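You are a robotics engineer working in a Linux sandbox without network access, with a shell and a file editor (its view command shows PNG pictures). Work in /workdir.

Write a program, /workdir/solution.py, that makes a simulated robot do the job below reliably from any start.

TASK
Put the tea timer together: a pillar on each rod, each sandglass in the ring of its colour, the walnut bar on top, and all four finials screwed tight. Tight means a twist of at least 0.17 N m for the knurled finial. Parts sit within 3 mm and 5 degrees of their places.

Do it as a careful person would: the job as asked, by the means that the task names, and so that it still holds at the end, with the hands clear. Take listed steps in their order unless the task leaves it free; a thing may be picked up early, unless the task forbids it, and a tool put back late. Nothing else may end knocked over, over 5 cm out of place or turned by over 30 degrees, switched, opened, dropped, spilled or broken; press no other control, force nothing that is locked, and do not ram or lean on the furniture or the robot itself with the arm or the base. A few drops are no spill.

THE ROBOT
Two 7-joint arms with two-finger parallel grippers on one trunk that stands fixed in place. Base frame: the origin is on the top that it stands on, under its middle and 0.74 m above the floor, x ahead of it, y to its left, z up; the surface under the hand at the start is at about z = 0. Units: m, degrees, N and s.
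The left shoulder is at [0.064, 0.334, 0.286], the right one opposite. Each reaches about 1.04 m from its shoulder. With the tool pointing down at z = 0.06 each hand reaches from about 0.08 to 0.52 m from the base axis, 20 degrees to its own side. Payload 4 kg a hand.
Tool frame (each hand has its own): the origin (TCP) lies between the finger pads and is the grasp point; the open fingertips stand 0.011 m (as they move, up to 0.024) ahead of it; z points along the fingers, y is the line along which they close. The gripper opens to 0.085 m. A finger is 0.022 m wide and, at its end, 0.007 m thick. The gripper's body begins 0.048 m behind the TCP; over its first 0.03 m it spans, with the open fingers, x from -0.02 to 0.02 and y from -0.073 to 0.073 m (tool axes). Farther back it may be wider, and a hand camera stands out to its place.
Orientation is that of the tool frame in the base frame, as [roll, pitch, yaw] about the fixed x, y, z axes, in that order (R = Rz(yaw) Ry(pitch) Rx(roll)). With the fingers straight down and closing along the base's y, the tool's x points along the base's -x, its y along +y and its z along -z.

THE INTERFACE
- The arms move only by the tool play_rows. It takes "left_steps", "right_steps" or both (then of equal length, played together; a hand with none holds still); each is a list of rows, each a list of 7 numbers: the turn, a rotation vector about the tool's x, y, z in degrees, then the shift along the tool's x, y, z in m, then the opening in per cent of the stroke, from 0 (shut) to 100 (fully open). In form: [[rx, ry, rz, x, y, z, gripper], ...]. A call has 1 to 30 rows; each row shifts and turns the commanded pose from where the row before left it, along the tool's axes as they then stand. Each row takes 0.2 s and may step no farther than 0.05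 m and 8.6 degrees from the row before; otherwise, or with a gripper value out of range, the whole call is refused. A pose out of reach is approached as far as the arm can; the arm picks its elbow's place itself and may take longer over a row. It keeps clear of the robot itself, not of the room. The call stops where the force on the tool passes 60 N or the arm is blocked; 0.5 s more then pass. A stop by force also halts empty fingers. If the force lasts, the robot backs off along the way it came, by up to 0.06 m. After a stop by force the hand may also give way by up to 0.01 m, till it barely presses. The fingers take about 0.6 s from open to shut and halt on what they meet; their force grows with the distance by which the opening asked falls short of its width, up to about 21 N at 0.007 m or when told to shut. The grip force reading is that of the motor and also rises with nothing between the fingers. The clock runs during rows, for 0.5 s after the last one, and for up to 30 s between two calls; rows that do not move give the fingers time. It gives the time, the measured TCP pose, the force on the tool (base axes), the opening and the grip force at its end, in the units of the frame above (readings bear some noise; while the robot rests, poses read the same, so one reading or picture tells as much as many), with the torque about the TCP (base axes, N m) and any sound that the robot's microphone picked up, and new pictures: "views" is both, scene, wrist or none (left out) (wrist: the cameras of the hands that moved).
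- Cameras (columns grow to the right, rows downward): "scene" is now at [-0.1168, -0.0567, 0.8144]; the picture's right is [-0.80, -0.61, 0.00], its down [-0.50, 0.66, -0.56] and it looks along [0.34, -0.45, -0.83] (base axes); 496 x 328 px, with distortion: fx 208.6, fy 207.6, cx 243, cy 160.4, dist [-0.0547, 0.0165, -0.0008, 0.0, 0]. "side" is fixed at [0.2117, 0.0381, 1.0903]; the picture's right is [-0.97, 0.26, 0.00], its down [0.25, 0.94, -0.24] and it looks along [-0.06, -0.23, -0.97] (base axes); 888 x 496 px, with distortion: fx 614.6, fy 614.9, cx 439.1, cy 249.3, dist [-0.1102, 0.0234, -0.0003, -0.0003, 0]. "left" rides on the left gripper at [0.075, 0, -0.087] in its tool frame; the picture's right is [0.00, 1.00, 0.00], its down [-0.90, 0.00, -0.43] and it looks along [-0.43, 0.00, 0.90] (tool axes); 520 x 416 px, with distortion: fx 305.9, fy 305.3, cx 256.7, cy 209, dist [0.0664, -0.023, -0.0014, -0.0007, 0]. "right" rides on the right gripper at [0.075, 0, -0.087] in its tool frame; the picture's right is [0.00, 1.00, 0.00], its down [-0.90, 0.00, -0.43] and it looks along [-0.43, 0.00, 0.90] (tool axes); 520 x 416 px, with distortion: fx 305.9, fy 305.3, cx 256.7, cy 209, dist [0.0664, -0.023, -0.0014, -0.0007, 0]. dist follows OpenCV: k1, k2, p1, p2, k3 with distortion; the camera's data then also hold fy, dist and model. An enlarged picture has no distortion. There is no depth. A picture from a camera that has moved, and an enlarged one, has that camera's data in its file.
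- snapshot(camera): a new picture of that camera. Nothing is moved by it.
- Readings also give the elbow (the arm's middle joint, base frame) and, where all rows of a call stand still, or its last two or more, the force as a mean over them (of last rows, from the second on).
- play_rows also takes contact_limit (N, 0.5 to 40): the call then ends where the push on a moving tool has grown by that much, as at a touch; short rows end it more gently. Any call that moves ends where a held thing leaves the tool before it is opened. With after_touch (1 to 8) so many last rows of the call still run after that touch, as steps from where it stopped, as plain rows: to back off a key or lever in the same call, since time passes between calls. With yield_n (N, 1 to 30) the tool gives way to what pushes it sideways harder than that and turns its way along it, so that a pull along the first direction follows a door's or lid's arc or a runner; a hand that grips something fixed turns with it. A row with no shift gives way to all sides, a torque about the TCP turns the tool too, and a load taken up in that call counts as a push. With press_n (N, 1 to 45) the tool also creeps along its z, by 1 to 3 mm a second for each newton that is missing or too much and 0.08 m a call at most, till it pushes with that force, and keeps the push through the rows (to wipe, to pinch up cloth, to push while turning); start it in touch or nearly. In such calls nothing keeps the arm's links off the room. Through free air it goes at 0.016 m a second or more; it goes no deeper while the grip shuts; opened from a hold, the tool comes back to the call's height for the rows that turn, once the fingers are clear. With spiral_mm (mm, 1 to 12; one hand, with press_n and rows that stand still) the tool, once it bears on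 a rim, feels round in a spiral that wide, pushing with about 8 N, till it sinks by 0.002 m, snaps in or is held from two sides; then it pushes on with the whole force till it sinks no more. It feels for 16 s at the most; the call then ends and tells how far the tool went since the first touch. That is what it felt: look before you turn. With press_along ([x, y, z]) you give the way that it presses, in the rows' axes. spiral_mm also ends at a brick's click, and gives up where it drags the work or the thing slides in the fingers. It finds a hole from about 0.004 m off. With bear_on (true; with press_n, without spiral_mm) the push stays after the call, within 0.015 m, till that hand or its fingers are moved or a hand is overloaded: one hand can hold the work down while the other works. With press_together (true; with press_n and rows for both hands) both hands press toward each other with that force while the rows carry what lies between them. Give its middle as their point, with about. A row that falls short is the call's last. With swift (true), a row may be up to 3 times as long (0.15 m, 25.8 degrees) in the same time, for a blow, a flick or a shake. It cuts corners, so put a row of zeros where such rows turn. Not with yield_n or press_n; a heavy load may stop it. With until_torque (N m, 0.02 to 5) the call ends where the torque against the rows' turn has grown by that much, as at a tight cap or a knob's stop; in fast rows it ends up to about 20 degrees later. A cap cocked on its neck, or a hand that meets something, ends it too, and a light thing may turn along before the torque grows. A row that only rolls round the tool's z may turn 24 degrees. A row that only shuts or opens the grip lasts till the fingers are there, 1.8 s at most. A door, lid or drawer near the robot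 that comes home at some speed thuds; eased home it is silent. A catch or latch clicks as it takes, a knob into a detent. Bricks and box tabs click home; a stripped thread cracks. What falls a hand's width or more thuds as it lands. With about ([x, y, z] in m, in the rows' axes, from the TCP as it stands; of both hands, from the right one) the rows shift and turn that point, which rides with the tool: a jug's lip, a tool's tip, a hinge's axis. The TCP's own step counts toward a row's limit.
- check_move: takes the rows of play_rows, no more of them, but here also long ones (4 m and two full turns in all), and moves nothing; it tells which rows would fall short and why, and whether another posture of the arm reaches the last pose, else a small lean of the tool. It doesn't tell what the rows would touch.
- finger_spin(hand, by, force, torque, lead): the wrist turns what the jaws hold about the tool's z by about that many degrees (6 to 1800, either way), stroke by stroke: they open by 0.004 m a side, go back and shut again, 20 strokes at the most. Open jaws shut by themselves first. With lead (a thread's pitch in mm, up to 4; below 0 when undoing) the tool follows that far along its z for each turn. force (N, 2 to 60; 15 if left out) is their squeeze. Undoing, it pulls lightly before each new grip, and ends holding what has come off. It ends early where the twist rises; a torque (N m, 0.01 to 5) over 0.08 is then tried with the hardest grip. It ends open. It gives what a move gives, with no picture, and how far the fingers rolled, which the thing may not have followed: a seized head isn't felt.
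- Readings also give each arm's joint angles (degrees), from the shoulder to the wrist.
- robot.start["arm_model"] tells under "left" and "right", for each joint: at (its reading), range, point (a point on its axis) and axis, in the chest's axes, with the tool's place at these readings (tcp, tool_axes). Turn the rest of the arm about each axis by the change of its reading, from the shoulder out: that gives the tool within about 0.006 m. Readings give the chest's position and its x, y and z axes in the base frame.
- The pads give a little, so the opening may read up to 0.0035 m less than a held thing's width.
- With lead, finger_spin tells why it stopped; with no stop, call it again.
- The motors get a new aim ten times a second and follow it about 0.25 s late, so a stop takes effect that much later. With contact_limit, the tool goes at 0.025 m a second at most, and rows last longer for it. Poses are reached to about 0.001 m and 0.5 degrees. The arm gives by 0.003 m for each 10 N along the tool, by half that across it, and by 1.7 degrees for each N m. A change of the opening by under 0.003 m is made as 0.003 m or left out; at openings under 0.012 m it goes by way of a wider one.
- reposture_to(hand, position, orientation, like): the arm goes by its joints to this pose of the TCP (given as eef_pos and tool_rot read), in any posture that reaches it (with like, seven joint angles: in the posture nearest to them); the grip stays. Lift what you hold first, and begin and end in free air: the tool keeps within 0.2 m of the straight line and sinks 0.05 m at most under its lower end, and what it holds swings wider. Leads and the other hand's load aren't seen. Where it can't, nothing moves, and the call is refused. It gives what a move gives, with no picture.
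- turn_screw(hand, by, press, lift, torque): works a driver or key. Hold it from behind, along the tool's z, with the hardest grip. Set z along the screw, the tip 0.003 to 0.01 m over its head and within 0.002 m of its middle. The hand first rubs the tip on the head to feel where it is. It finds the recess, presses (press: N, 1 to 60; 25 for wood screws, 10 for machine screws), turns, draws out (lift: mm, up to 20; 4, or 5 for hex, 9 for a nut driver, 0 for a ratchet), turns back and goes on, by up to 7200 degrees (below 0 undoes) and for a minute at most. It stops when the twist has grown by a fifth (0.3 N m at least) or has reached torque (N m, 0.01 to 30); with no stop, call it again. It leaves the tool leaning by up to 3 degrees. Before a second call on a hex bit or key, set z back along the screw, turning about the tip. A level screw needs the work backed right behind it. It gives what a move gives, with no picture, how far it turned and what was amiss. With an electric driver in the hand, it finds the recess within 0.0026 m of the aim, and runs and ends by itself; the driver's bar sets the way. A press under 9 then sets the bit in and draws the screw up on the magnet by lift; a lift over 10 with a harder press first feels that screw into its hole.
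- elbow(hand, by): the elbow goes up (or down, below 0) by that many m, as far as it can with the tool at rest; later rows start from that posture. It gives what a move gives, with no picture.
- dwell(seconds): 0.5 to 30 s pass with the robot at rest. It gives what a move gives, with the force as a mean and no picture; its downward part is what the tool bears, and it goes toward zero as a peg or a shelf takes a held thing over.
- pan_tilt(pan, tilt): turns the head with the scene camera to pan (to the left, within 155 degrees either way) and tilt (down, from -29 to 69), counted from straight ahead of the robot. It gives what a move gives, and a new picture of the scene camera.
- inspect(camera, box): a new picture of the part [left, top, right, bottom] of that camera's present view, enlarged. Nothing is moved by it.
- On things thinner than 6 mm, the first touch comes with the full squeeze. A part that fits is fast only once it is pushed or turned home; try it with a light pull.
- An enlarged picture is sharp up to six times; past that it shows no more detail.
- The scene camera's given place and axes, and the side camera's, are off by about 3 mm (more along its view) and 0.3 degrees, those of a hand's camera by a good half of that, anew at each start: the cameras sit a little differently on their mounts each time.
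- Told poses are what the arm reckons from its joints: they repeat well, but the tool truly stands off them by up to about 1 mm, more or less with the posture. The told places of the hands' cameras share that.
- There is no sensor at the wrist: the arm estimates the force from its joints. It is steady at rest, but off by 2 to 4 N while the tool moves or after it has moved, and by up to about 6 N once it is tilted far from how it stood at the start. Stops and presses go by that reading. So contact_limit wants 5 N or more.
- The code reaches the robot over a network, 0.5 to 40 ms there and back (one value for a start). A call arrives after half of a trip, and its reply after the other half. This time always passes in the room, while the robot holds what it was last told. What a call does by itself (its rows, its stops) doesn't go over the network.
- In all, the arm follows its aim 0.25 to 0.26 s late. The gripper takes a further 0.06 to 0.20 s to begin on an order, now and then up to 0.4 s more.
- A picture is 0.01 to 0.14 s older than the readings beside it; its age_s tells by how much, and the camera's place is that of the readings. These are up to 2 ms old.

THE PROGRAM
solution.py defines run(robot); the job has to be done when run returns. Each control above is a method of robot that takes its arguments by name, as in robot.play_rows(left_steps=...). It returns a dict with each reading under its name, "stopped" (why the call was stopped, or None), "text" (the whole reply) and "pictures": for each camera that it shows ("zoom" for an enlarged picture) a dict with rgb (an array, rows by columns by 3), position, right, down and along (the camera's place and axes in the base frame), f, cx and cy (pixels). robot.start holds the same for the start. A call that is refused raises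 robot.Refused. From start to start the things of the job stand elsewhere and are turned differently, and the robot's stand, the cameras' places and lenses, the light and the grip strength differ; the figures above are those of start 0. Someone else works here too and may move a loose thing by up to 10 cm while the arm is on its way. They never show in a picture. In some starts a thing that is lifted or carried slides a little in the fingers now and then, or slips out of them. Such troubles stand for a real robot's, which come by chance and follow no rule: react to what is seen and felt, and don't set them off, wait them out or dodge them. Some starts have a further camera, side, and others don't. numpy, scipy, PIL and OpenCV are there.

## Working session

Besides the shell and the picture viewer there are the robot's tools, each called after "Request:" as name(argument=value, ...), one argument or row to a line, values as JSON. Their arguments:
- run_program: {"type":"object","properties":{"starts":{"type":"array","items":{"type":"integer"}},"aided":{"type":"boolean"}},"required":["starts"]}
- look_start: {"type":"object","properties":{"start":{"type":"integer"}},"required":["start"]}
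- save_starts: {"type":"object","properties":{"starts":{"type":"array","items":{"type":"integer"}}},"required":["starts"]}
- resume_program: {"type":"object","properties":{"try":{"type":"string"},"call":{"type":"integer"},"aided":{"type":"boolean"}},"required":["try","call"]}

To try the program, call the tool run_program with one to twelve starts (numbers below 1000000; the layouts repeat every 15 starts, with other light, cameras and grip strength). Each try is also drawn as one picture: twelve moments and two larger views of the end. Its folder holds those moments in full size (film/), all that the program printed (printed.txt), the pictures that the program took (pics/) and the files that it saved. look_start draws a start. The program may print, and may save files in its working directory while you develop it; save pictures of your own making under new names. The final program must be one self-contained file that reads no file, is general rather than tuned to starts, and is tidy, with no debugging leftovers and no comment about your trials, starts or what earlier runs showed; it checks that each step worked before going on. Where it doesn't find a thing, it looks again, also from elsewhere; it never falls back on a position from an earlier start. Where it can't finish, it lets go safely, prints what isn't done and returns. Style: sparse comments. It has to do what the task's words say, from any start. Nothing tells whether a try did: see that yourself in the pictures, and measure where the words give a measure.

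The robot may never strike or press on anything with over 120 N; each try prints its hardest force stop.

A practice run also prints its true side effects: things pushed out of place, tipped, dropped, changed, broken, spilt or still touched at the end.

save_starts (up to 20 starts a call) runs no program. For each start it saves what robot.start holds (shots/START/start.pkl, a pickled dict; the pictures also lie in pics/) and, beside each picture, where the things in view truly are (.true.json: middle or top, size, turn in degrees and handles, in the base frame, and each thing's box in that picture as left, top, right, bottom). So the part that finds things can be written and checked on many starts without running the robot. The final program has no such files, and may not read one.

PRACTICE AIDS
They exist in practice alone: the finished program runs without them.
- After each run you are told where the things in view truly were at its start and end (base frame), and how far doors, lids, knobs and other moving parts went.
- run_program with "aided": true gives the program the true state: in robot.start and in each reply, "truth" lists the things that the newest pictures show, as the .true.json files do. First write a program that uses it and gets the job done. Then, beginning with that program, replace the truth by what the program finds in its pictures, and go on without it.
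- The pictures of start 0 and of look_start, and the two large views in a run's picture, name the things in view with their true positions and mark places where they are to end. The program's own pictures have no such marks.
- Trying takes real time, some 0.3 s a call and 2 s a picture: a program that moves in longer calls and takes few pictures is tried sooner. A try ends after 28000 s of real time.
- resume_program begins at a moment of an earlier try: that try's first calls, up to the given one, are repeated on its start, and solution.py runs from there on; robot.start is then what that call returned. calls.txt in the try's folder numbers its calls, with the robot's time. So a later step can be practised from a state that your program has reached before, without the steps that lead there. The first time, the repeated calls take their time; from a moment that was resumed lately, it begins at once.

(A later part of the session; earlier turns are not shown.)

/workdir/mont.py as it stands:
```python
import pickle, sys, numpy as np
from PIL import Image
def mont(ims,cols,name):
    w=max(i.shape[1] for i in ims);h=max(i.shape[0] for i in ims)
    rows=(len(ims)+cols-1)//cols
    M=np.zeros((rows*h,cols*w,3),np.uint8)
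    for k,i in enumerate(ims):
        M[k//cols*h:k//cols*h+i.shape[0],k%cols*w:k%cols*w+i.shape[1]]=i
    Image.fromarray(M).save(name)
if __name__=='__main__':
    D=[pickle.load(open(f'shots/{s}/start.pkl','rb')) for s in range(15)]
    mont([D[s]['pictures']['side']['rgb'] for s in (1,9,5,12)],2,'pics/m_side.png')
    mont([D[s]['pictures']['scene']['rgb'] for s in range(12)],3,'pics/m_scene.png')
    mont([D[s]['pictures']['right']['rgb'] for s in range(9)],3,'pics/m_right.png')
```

View /workdir/pics/m_side.png

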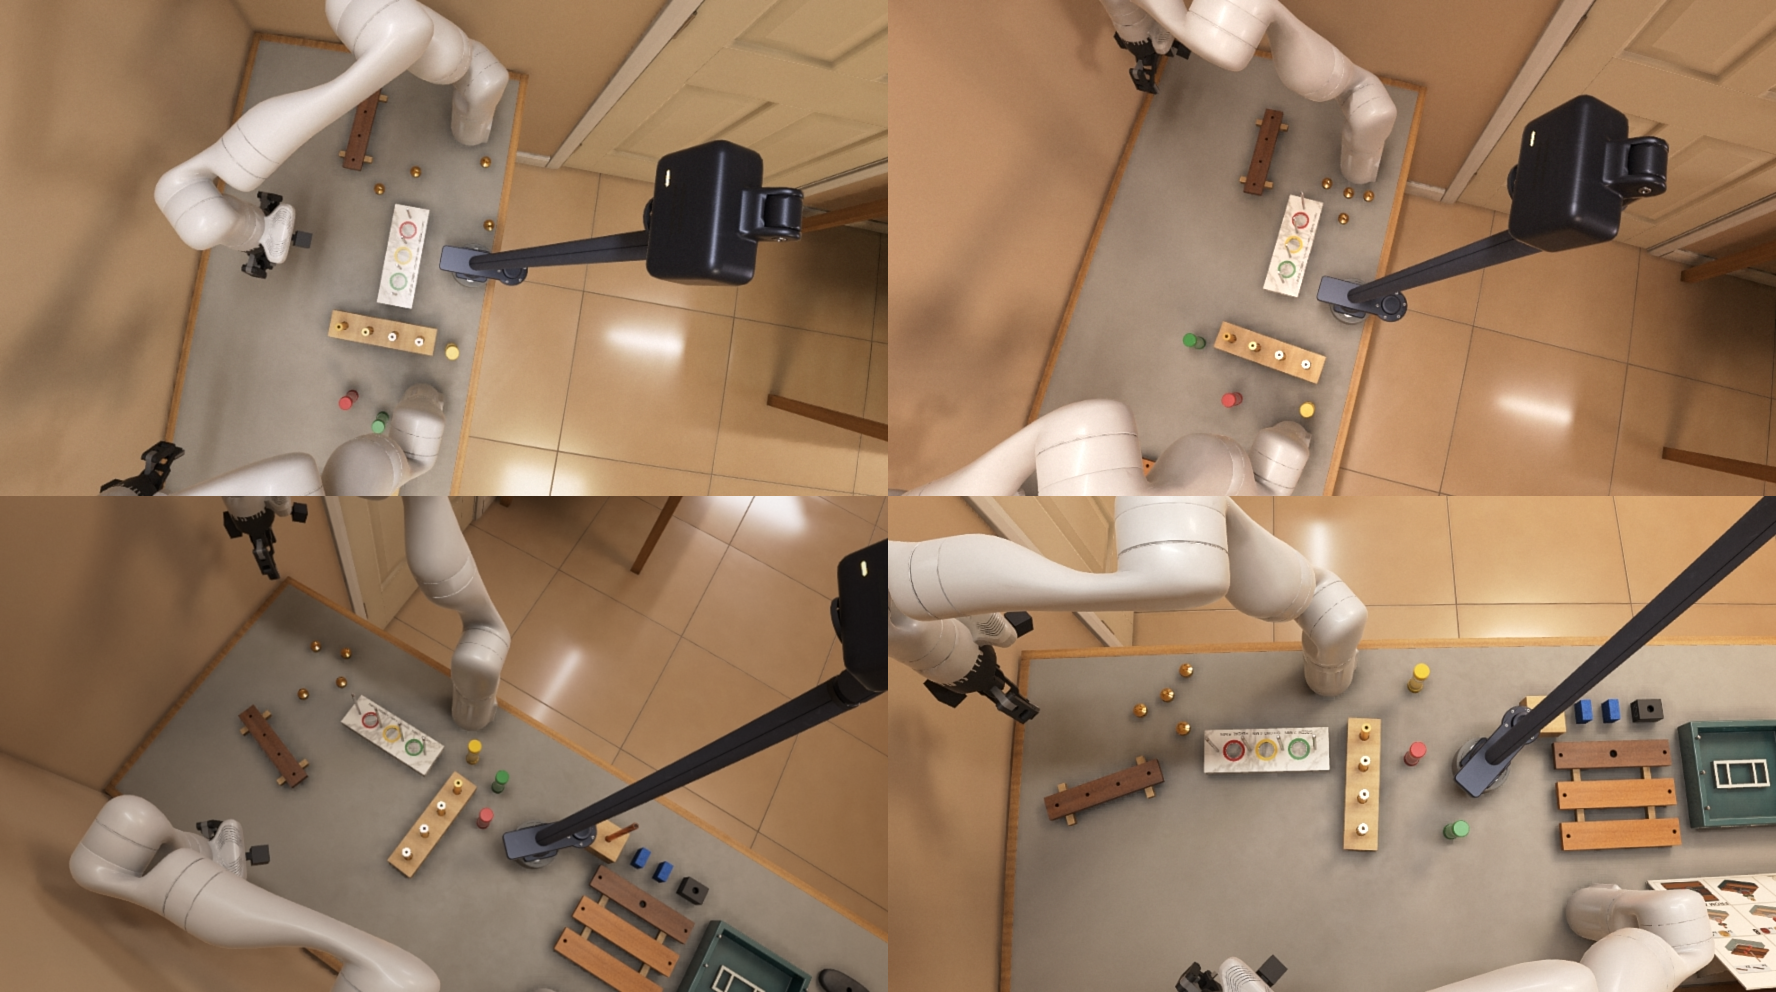

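View /workdir/pics/m_scene.png

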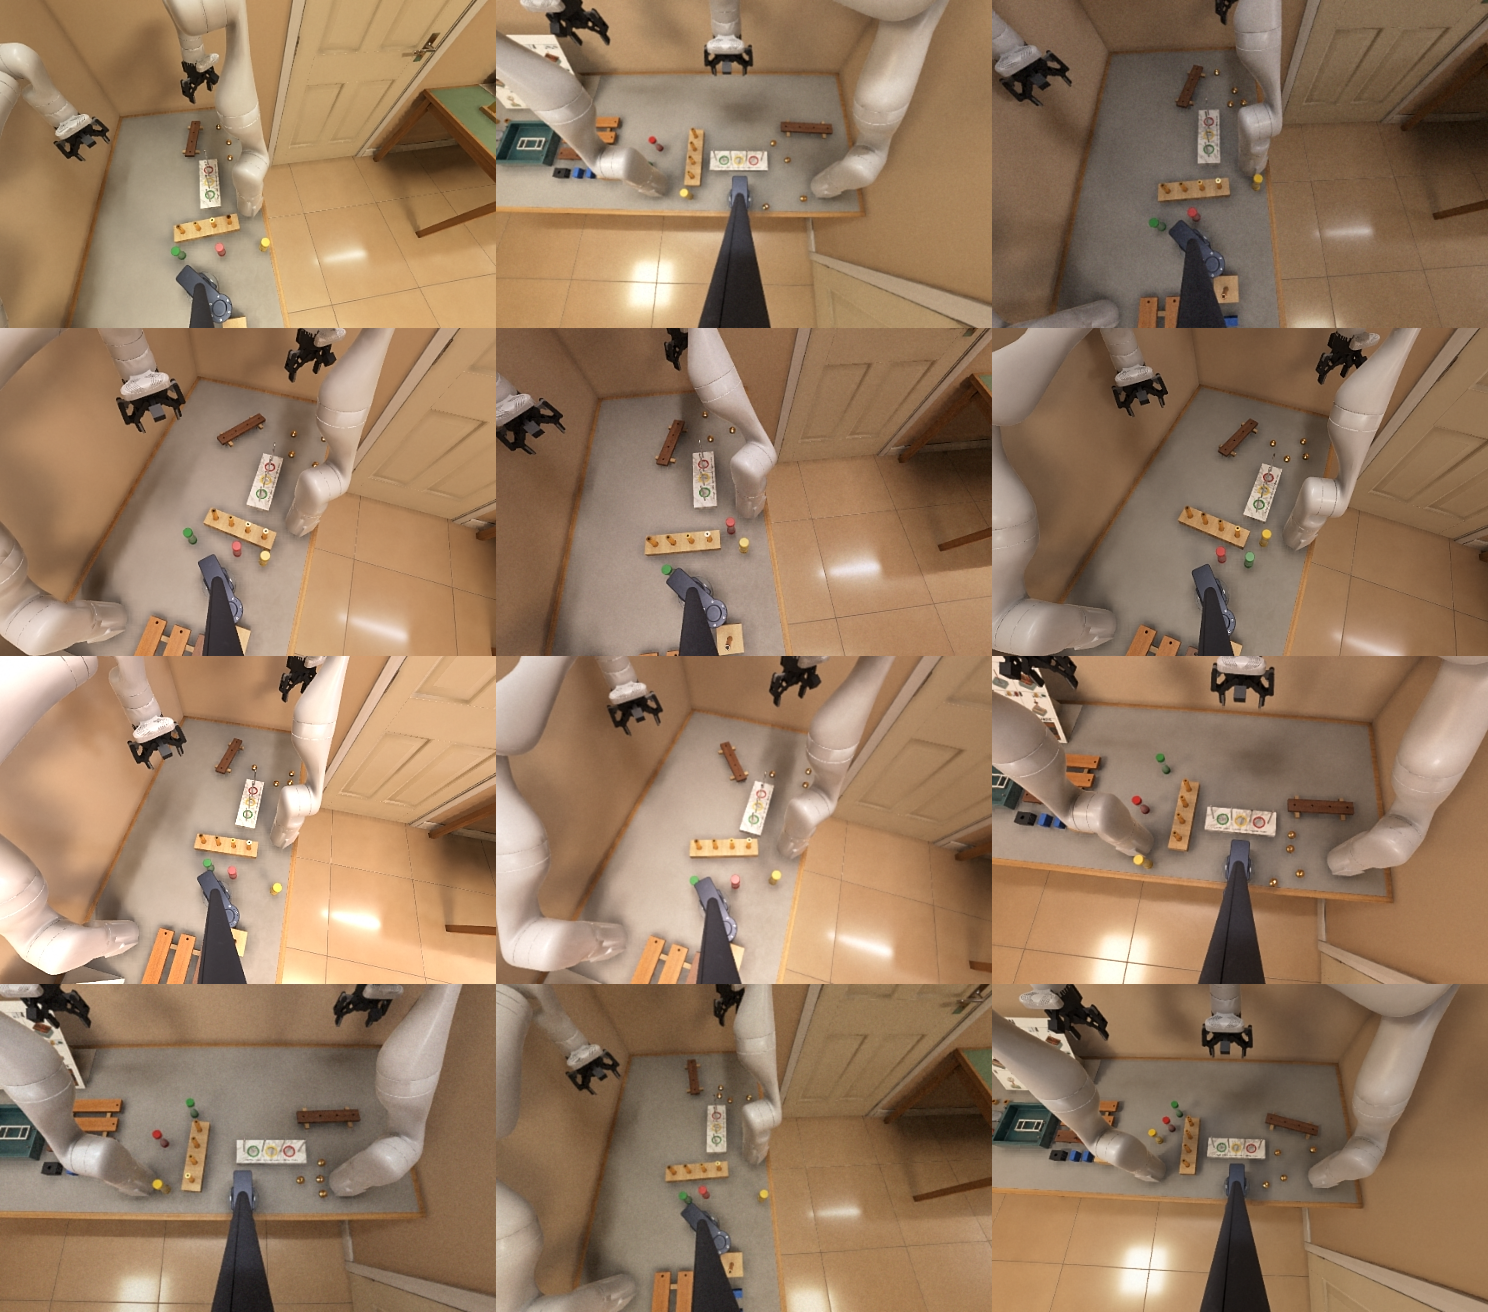

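View /workdir/pics/m_right.png

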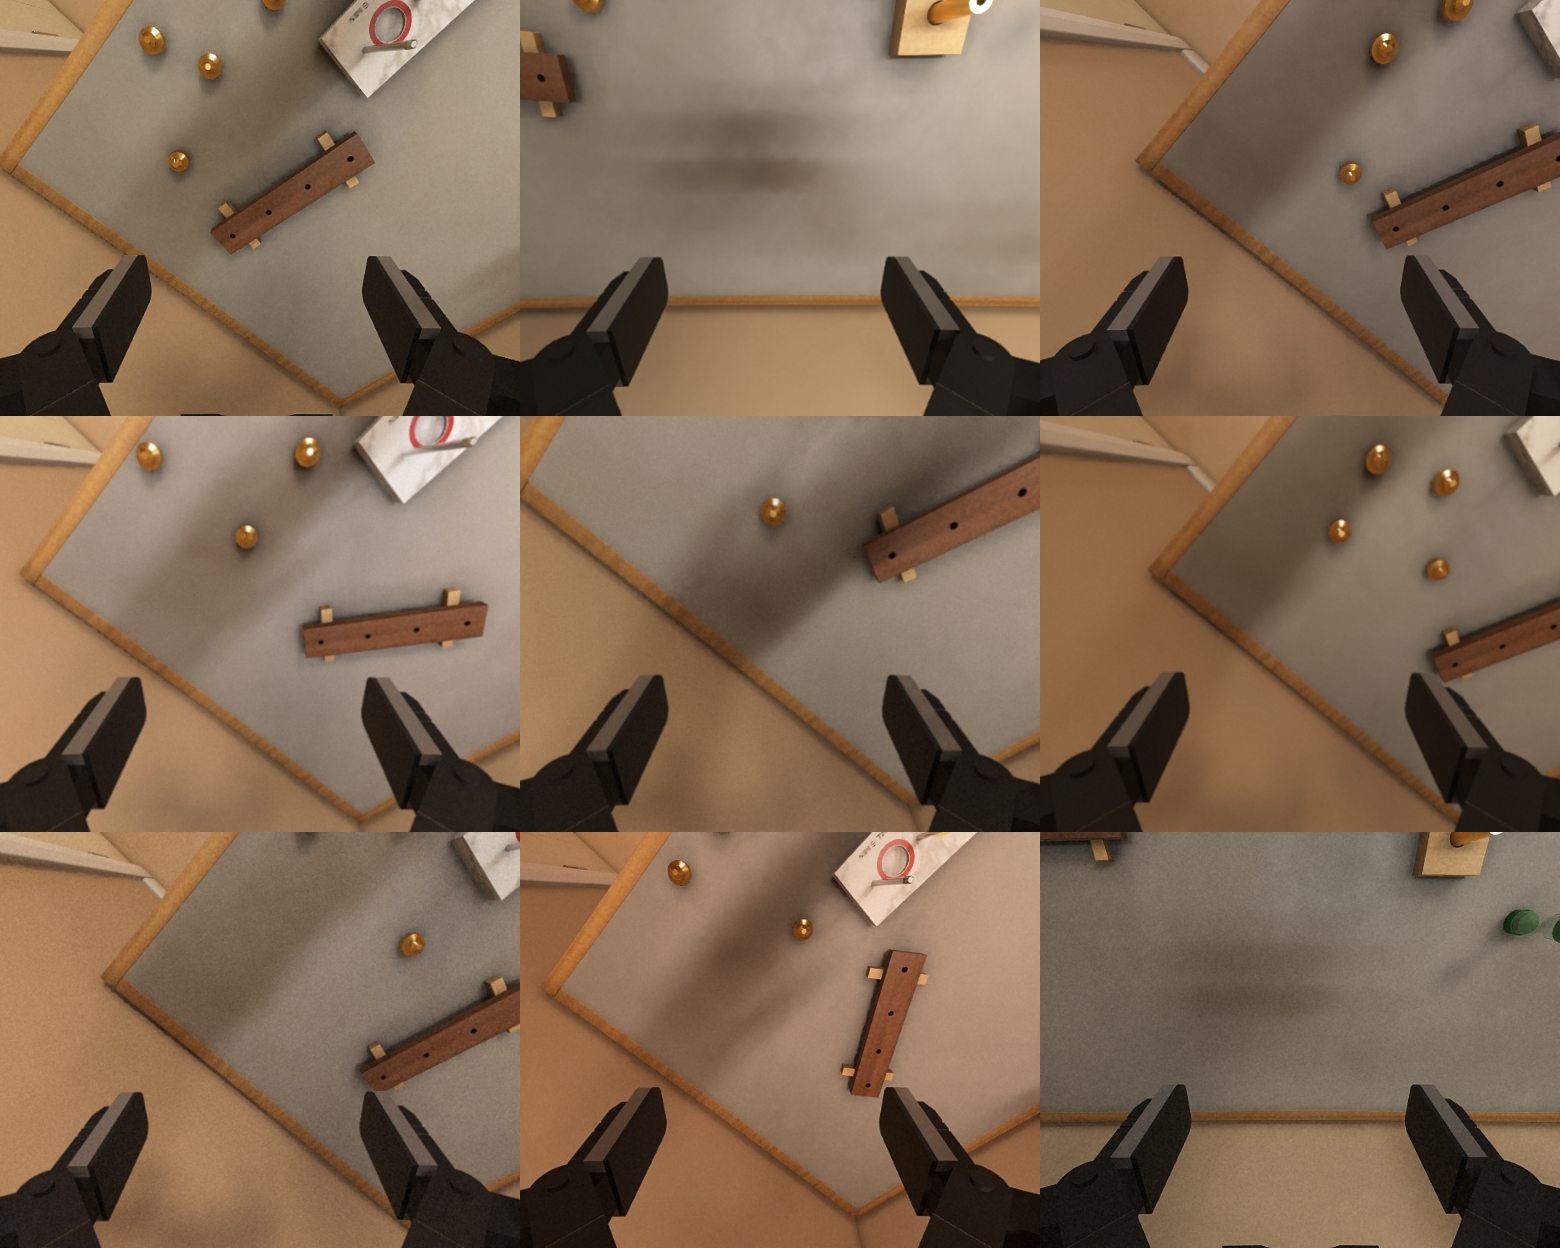

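Request:
look_start(
  start=1,
)

```text
time_s: 0.0
left_eef_pos: [0.4515, 0.4726, 0.3376]
left_tool_rot: [-179.9, 0.0, -179.8]
left_ft_force: [0.0, 0.0, 0.0]
left_torque: [0.0, 0.0, 0.0]
left_finger_gap: 0.0852
left_gripper_force: 0.1
left_joint angles: [3.2, 15.4, 31.5, 84.7, -8.1, 82.3, -151.7]
left_elbow: [0.1752, 0.33, 0.6909]
right_eef_pos: [0.3744, 0.0358, 0.2815]
right_tool_rot: [180.0, 0.0, 180.0]
right_ft_force: [0.0, 0.0, 0.0]
right_torque: [0.0, 0.0, 0.0]
right_finger_gap: 0.0852
right_gripper_force: 0.0
right_joint angles: [49.5, 25.0, 0.6, 79.1, -0.3, 75.9, 131.1]
right_elbow: [0.1792, -0.1981, 0.6669]
chest position: [0.0001, -0.0, 0.2857]
chest axes: [[1.0, 0.0, 0.0], [0.0, 1.0, 0.0], [0.0, 0.0, 1.0]]
head pan, tilt: [0.8, 71.0]
pictures: runs/002_start1/pics/000_scene.png, runs/002_start1/pics/000_right.png, runs/002_start1/pics/000_left.png, runs/002_start1/pics/000_side.png
```

View /workdir/runs/002_start1/pics/000_side.png

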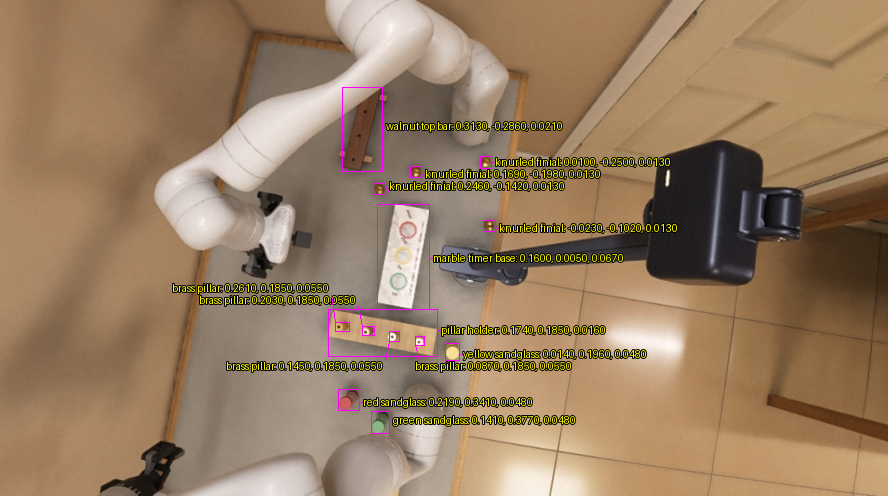

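```bash
cd /workdir; cat > solution.py <<'E'
import numpy as np, pickle, time
from scipy.spatial.transform import Rotation as Ro
def pose(r,h):
    return np.array(r[h+'_eef_pos']), Ro.from_euler('xyz',r[h+'_tool_rot'],degrees=True)
def run(robot):
    r=robot.start
    print(r.keys()); print([m for m in dir(robot) if not m.startswith('_')])
    print(r.get('truth'))
    for cam,box in (('side',[360,190,460,320]),('side',[320,300,480,440]),('side',[320,80,500,240])):
        x=robot.inspect(camera=cam,box=box)
        print(x['text'], {k:(v if k!='rgb' else v.shape) for k,v in x['pictures']['zoom'].items()})
    # look at the base from the front with the right hand
    def rows(h,p,R,g=100):
        p0,R0=pose(r,h)
        n=int(np.ceil(max(np.linalg.norm(p-p0)/0.045,np.degrees((R0.inv()*R).magnitude())/8,1)))
        w=(R0.inv()*R).as_rotvec()/n
        out=[];Rc=R0
        for i in range(n):
            out.append(list(np.degrees(w))+list(Rc.inv().apply((p-p0)/n))+[g]); Rc=Rc*Ro.from_rotvec(w)
        return [[float(v) for v in x] for x in out]
    R=Ro.from_euler('xyz',[180,0,180],degrees=True)
    for p in ([0.25,0.0,0.22],[0.2,0.0,0.2]):
        rw=rows('right',np.array(p),R)
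        c=robot.check_move(right_steps=rw); print(c)
        r=robot.play_rows(right_steps=rw,views='both'); print(r['text']); print({k:v for k,v in r.items() if k not in('text','pictures')})
        x=robot.inspect(camera='right',box=[160,40,360,200])
        print(x['text'], {k:(v if k!='rgb' else v.shape) for k,v in x['pictures']['zoom'].items()})
E
```

```text
(no output)
```

Request:
run_program(
  starts=[1],
  aided=true,
)

```text
start 1: the program ran to its end; ended at 3 s after 9 calls; force stops 0; side effects: none; picture: runs/003_start1/film.png
truly, at the start (base frame, m): brass pillar middle [0.087, 0.185, 0.055], turned -90.0 degrees; brass pillar middle [0.145, 0.185, 0.055], turned -90.0 degrees; brass pillar middle [0.203, 0.185, 0.055], turned -90.0 degrees; brass pillar middle [0.261, 0.185, 0.055], turned -90.0 degrees; green sandglass middle [0.141, 0.377, 0.048], turned -95.0 degrees; yellow sandglass middle [0.014, 0.196, 0.048], turned -106.0 degrees; red sandglass middle [0.219, 0.341, 0.048], turned -82.0 degrees; walnut top bar middle [0.313, -0.286, 0.021], turned -92.0 degrees; knurled finial middle [-0.023, -0.102, 0.013], turned -72.0 degrees; knurled finial middle [0.01, -0.25, 0.013], turned -108.0 degrees; knurled finial middle [0.169, -0.198, 0.013], turned -84.0 degrees; knurled finial middle [0.246, -0.142, 0.013], turned -127.0 degrees; marble timer base middle [0.16, 0.005, 0.067], turned -90.0 degrees; pillar holder middle [0.174, 0.185, 0.016], turned -90.0 degrees; teak slat middle [0.335, 0.655, 0.021], turned -90.0 degrees; teak slat middle [0.26, 0.655, 0.021], turned -90.0 degrees
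truly, at the end (base frame, m): brass pillar middle [0.087, 0.185, 0.055], turned -90.0 degrees; brass pillar middle [0.145, 0.185, 0.055], turned -90.0 degrees; brass pillar middle [0.203, 0.185, 0.055], turned -90.0 degrees; brass pillar middle [0.261, 0.185, 0.055], turned -90.0 degrees; green sandglass middle [0.141, 0.377, 0.048], turned -95.0 degrees; yellow sandglass middle [0.014, 0.196, 0.048], turned -106.0 degrees; red sandglass middle [0.219, 0.341, 0.048], turned -82.0 degrees; walnut top bar middle [0.313, -0.286, 0.021], turned -92.0 degrees; knurled finial middle [-0.023, -0.102, 0.013], turned -72.0 degrees; knurled finial middle [0.01, -0.25, 0.013], turned -108.0 degrees; knurled finial middle [0.169, -0.198, 0.013], turned -84.0 degrees; knurled finial middle [0.246, -0.142, 0.013], turned -127.0 degrees; marble timer base middle [0.16, 0.005, 0.067], turned -90.0 degrees; pillar holder middle [0.174, 0.185, 0.016], turned -90.0 degrees; bar rest middle [0.313, -0.286, 0.007], turned -92.0 degrees; teak slat middle [0.335, 0.655, 0.021], turned -90.0 degrees
[0.012, 0.098]}, {'name': 'brass pillar', 'centre': [0.145, 0.185, 0.055], 'size': [0.016, 0.016, 0.086], 'yaw': -90.0, 'tilt': 0, 'foot_top_z': [0.012, 0.098]}, {'name': 'brass pillar', 'centre': [0.203, 0.185, 0.055], 'size': [0.016, 0.016, 0.086], 'yaw': -90.0, 'tilt': 0, 'foot_top_z': [0.012, 0.098]}, {'name': 'brass pillar', 'centre': [0.261, 0.185, 0.055], 'size': [0.016, 0.016, 0.086], 'yaw': -90.0, 'tilt': 0, 'foot_top_z': [0.012, 0.098]}, {'name': 'green sandglass', 'centre': [0.141, 0.377, 0.048], 'size': [0.028, 0.028, 0.095], 'yaw': -95.0, 'tilt': 0, 'foot_top_z': [0.0, 0.095]}, {'name': 'yellow sandglass', 'centre': [0.014, 0.196, 0.048], 'size': [0.028, 0.028, 0.095], 'yaw': -106.0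, 'tilt': 0, 'foot_top_z': [0.0, 0.095]}, {'name': 'red sandglass', 'centre': [0.219, 0.341, 0.048], 'size': [0.028, 0.028, 0.095], 'yaw': -82.0, 'tilt': 0, 'foot_top_z': [0.0, 0.095]}, {'name': 'walnut top bar', 'centre': [0.313, -0.286, 0.021], 'size': [0.222, 0.044, 0.013], 'yaw': -92.0, 'tilt': 0, 'foot_top_z': [0.014, 0.027]}, {'name': 'knurled finial', 'centre': [-0.023, -0.102, 0.013], 'size': [0.025, 0.025, 0.026], 'yaw': -72.0, 'tilt': 0, 'foot_top_z': [0.0, 0.026]}, {'name': 'knurled finial', 'centre': [0.01, -0.25, 0.013], 'size': [0.025, 0.025, 0.026], 'yaw': -108.0, 'tilt': 0, 'foot_top_z': [0.0, 0.026]}, {'name': 'knurled finial', 'centre': [0.169, -0.198, 0.013], 'size': [0.025, 0.025, 0.026], 'yaw': -84.0, 'tilt': 0, 'foot_top_z': [0.0, 0.026]}, {'name': 'knurled finial', 'centre': [0.246, -0.142, 0.013], 'size': [0.025, 0.025, 0.026], 'yaw': -127.0, 'tilt': 0, 'foot_top_z': [0.0, 0.026]}, {'name': 'marble timer base', 'centre': [0.16, 0.005, 0.067], 'size': [0.23, 0.08, 0.133], 'yaw': -90.0, 'tilt': 0, 'foot_top_z': [0.0, 0.134]}, {'name': 'pillar holder', 'centre': [0.174, 0.185, 0.016], 'size': [0.06, 0.24, 0.032], 'yaw': -90.0, 'tilt': 0, 'foot_top_z': [0.0, 0.032]}, {'name': 'bar rest', 'centre': [0.313, -0.286, 0.007], 'size': [0.17, 0.08, 0.014], 'yaw': -92.0, 'tilt': 0, 'foot_top_z': [0.0, 0.014]}, {'name': 'teak slat', 'centre': [0.335, 0.655, 0.021], 'size': [0.228, 0.05, 0.014], 'yaw': -90.0, 'tilt': 0, 'foot_top_z': [0.014, 0.028]}]}
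2.62 times; it has an f, cx and cy of its own {'position': array([0.1238, 0.    , 0.2885]), 'right': array([1.1e-03, 1.0e+00, 6.0e-04]), 'down': array([ 0.9018, -0.0012,  0.4323]), 'along': array([ 4.323e-01,  1.000e-04, -9.018e-01]), 'f': 801.1, 'cx': 251.2, 'cy': 437.6, 'age_s': 0.02, 'rgb': (417, 520, 3)}
```

```bash
cd /workdir/runs/003_start1; ls . pics film; cat calls.txt; cut -c1-700 printed.txt
```

```text
.:
calls.txt
film
film.png
pics
printed.txt
solution.py

film:
00_0s.png
01_0s.png
02_2s.png
03_2s.png
04_2s.png
05_2s.png
06_3s.png
07_3s.png
08_3s.png
09_3s.png
10_3s.png
11_3s.png

pics:
000_left.json
000_left.png
000_right.json
000_right.png
000_scene.json
000_scene.png
000_side.json
000_side.png
001_zoom.json
001_zoom.png
002_zoom.json
002_zoom.png
003_zoom.json
003_zoom.png
005_right.json
005_right.png
005_scene.json
005_scene.png
006_zoom.json
006_zoom.png
008_right.json
008_right.png
008_scene.json
008_scene.png
009_zoom.json
009_zoom.png
1 0.1 s inspect
2 0.1 s inspect
3 0.1 s inspect
4 0.2 s check_move
5 1.7 s play_rows
6 1.7 s inspect
7 1.7 s check_move
8 2.7 s play_rows
9 2.7 s inspect
dict_keys(['stopped', 'text', 'time_s', 'left_eef_pos', 'left_tool_rot', 'left_ft_force', 'left_torque', 'left_finger_gap', 'left_gripper_force', 'left_joint angles', 'left_elbow', 'right_eef_pos', 'right_tool_rot', 'right_ft_force', 'right_torque', 'right_finger_gap', 'right_gripper_force', 'right_joint angles', 'right_elbow', 'chest position', 'chest axes', 'head pan, tilt', 'truth', 'pictures', 'arm_model'])
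['Refused', 'start']
[{'name': 'brass pillar', 'centre': [0.087, 0.185, 0.055], 'size': [0.016, 0.016, 0.086], 'yaw': -90.0, 'tilt': 0, 'foot_top_z': [0.012, 0.098]}, {'name': 'brass pillar', 'centre': [0.145, 0.185, 0.055], 'size': [0.016, 0.016, 0.086], 'yaw': -90.0, 'tilt': 0, 'foot_top_z': [0.012, 0.098]}, {'name': 'brass pillar', 'centre': [0.203, 0.185, 0.055], 'size': [0.016, 0.016, 0.086], 'yaw': -90.0, 'tilt': 0, 'foot_top_z': [0.012, 0.098]}, {'name': 'brass pillar', 'centre': [0.261, 0.185, 0.055], 'size': [0.016, 0.016, 0.086], 'yaw': -90.0, 'tilt': 0, 'foot_top_z': [0.012, 0.098]}, {'name': 'green sandglass', 'centre': [0.141, 0.377, 0.048], 'size': [0.028, 0.028, 0.095], 'yaw': -95.0, 'tilt': 0, 'f
3.82 times; it has an f, cx and cy of its own {'position': array([0.0549, 0.0964, 1.2038]), 'right': array([-0.9845, -0.1753,  0.    ]), 'down': array([-0.1743,  0.9792, -0.1041]), 'along': array([ 0.0182, -0.1025, -0.9946]), 'f': 1976.4, 'cx': 555.8, 'cy': 227.0, 'age_s': 0.031, 'rgb': (498, 888, 3)}
3.46 times; it has an f, cx and cy of its own {'position': array([0.0549, 0.0964, 1.2038]), 'right': array([-0.9845, -0.1753,  0.    ]), 'down': array([-0.1743,  0.9792, -0.1041]), 'along': array([ 0.0182, -0.1025, -0.9946]), 'f': 1792.0, 'cx': 582.4, 'cy': -175.8, 'age_s': 0.014, 'rgb': (498, 888, 3)}
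3.06 times; it has an f, cx and cy of its own {'position': array([0.0549, 0.0964, 1.2038]), 'right': array([-0.9845, -0.1753,  0.    ]), 'down': array([-0.1743,  0.9792, -0.1041]), 'along': array([ 0.0182, -0.1025, -0.9946]), 'f': 1583.7, 'cx': 534.8, 'cy': 526.6, 'age_s': 0.02, 'rgb': (498, 888, 3)}
{'stopped': None, 'text': 'every row is in reach', 'every row is in reach': '', 'truth': [{'name': 'brass pillar', 'centre': [0.087, 0.185, 0.055], 'size': [0.016, 0.016, 0.086], 'yaw': -90.0, 'tilt': 0, 'foot_top_z': [0.012, 0.098]}, {'name': 'brass pillar', 'centre': [0.145, 0.185, 0.055], 'size': [0.016, 0.016, 0.086], 'yaw': -90.0, 'tilt': 0, 'foot_top_z': [0.012, 0.098]}, {'name': 'brass pillar', 'centre': [0.203, 0.185, 0.055], 'size': [0.016, 0.016, 0.086], 'yaw': -90.0, 'tilt': 0, 'foot_top_z': [0.012, 0.098]}, {'name': 'brass pillar', 'centre': [0.261, 0.185, 0.055], 'size': [0.016, 0.016, 0.086], 'yaw': -90.0, 'tilt': 0, 'foot_top_z': [0.012, 0.098]}, {'name': 'green sandglass', 'c
time_s: 1.7
left_eef_pos: [0.4515, 0.4725, 0.3375]
left_tool_rot: [-179.9, -0.1, -179.8]
left_ft_force: [-0.1, -0.1, 0.1]
left_torque: [0.01, -0.01, 0.0]
left_finger_gap: 0.0852
left_gripper_force: 0.1
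left_joint angles: [3.2, 15.4, 31.5, 84.7, -8.1, 82.3, -151.7]
left_elbow: [0.1752, 0.33, 0.6909]
right_eef_pos: [0.2501, -0.0002, 0.2199]
right_tool_rot: [180.0, 0.1, 180.0]
right_ft_force: [-0.1, -0.5, -0.1]
right_torque: [0.25, -0.03, -0.11]
right_finger_gap: 0.0852
right_gripper_force: 0.2
right_joint angles: [56.8, 15.4, -3.9, 105.7, 1.3, 58.9, 118.8]
right_elbow: [0.1261, -0.24, 0.6919]
right joints allow a turn about the tool's z of: [340.0, -60.0]
chest position: [0.0001, -0.0, 0.2857]
chest axes: [[1.0, 0.0, 0.0], [0.0, 1.0, 0.0], [0.0, 0.0, 1.0]]
head pan, tilt: [0.8, 71.0]
{'stopped': None, 'time_s': 1.7, 'left_eef_pos': [0.4515, 0.4725, 0.3375], 'left_tool_rot': [-179.9, -0.1, -179.8], 'left_ft_force': [-0.1, -0.1, 0.1], 'left_torque': [0.01, -0.01, 0.0], 'left_finger_gap': 0.0852, 'left_gripper_force': 0.1, 'left_joint angles': [3.2, 15.4, 31.5, 84.7, -8.1, 82.3, -151.7], 'left_elbow': [0.1752, 0.33, 0.6909], 'right_eef_pos': [0.2501, -0.0002, 0.2199], 'right_tool_rot': [180.0, 0.1, 180.0], 'right_ft_force': [-0.1, -0.5, -0.1], 'right_torque': [0.25, -0.03, -0.11], 'right_finger_gap': 0.0852, 'right_gripper_force': 0.2, 'right_joint angles': [56.8, 15.4, -3.9, 105.7, 1.3, 58.9, 118.8], 'right_elbow': [0.1261, -0.24, 0.6919], "right joints allow a turn about 
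2.62 times; it has an f, cx and cy of its own {'position': array([ 0.1747, -0.0008,  0.3085]), 'right': array([5.e-04, 1.e+00, 9.e-04]), 'down': array([ 9.020e-01, -9.000e-04,  4.318e-01]), 'along': array([ 4.318e-01,  6.000e-04, -9.020e-01]), 'f': 801.1, 'cx': 251.2, 'cy': 437.6, 'age_s': 0.023, 'rgb': (417, 520, 3)}
{'stopped': None, 'text': 'every row is in reach', 'every row is in reach': '', 'truth': [{'name': 'brass pillar', 'centre': [0.087, 0.185, 0.055], 'size': [0.016, 0.016, 0.086], 'yaw': -90.0, 'tilt': 0, 'foot_top_z': [0.012, 0.098]}, {'name': 'brass pillar', 'centre': [0.145, 0.185, 0.055], 'size': [0.016, 0.016, 0.086], 'yaw': -90.0, 'tilt': 0, 'foot_top_z': [0.012, 0.098]}, {'name': 'brass pillar', 'centre': [0.203, 0.185, 0.055], 'size': [0.016, 0.016, 0.086], 'yaw': -90.0, 'tilt': 0, 'foot_top_z': [0.012, 0.098]}, {'name': 'brass pillar', 'centre': [0.261, 0.185, 0.055], 'size': [0.016, 0.016, 0.086], 'yaw': -90.0, 'tilt': 0, 'foot_top_z': [0.012, 0.098]}, {'name': 'green sandglass', 'c
time_s: 2.7
left_eef_pos: [0.4515, 0.4726, 0.3375]
left_tool_rot: [-179.9, -0.1, -179.8]
left_ft_force: [0.0, -0.1, 0.0]
left_torque: [0.01, 0.0, 0.0]
left_finger_gap: 0.0852
left_gripper_force: 0.1
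left_joint angles: [3.2, 15.4, 31.5, 84.7, -8.1, 82.3, -151.7]
left_elbow: [0.1752, 0.33, 0.6909]
right_eef_pos: [0.1994, 0.0003, 0.1998]
right_tool_rot: [180.0, 0.1, 180.0]
right_ft_force: [1.3, -0.7, 1.2]
right_torque: [0.2, 0.14, 0.0]
right_finger_gap: 0.0852
right_gripper_force: 0.0
right_joint angles: [61.8, 14.5, -6.4, 111.5, 2.1, 54.1, 110.8]
right_elbow: [0.1141, -0.24, 0.6931]
right joints allow a turn about the tool's z of: [340.0, -70.0]
chest position: [0.0001, -0.0, 0.2857]
chest axes: [[1.0, 0.0, 0.0], [0.0, 1.0, 0.0], [0.0, 0.0, 1.0]]
head pan, tilt: [0.8, 71.0]
{'stopped': None, 'time_s': 2.7, 'left_eef_pos': [0.4515, 0.4726, 0.3375], 'left_tool_rot': [-179.9, -0.1, -179.8], 'left_ft_force': [0.0, -0.1, 0.0], 'left_torque': [0.01, 0.0, 0.0], 'left_finger_gap': 0.0852, 'left_gripper_force': 0.1, 'left_joint angles': [3.2, 15.4, 31.5, 84.7, -8.1, 82.3, -151.7], 'left_elbow': [0.1752, 0.33, 0.6909], 'right_eef_pos': [0.1994, 0.0003, 0.1998], 'right_tool_rot': [180.0, 0.1, 180.0], 'right_ft_force': [1.3, -0.7, 1.2], 'right_torque': [0.2, 0.14, 0.0], 'right_finger_gap': 0.0852, 'right_gripper_force': 0.0, 'right_joint angles': [61.8, 14.5, -6.4, 111.5, 2.1, 54.1, 110.8], 'right_elbow': [0.1141, -0.24, 0.6931], "right joints allow a turn about the tool's
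2.62 times; it has an f, cx and cy of its own {'position': array([0.1238, 0.    , 0.2885]), 'right': array([1.1e-03, 1.0e+00, 6.0e-04]), 'down': array([ 0.9018, -0.0012,  0.4323]), 'along': array([ 4.323e-01,  1.000e-04, -9.018e-01]), 'f': 801.1, 'cx': 251.2, 'cy': 437.6, 'age_s': 0.02, 'rgb': (417, 520, 3)}
```

```bash
cd /workdir; cat > m.py <<'E'
import sys, numpy as np
from PIL import Image
from mont import mont
mont([np.array(Image.open(f).convert('RGB')) for f in sys.argv[3:]],int(sys.argv[2]),sys.argv[1])
E
cd runs/003_start1/pics; cd /workdir; P=runs/003_start1/pics; python3 m.py pics/a.png 2 $P/005_right.png $P/006_zoom.png $P/008_right.png $P/009_zoom.png;  python3 m.py pics/b.png 2 $P/00[123]_zoom.png
```

```text
(no output)
```

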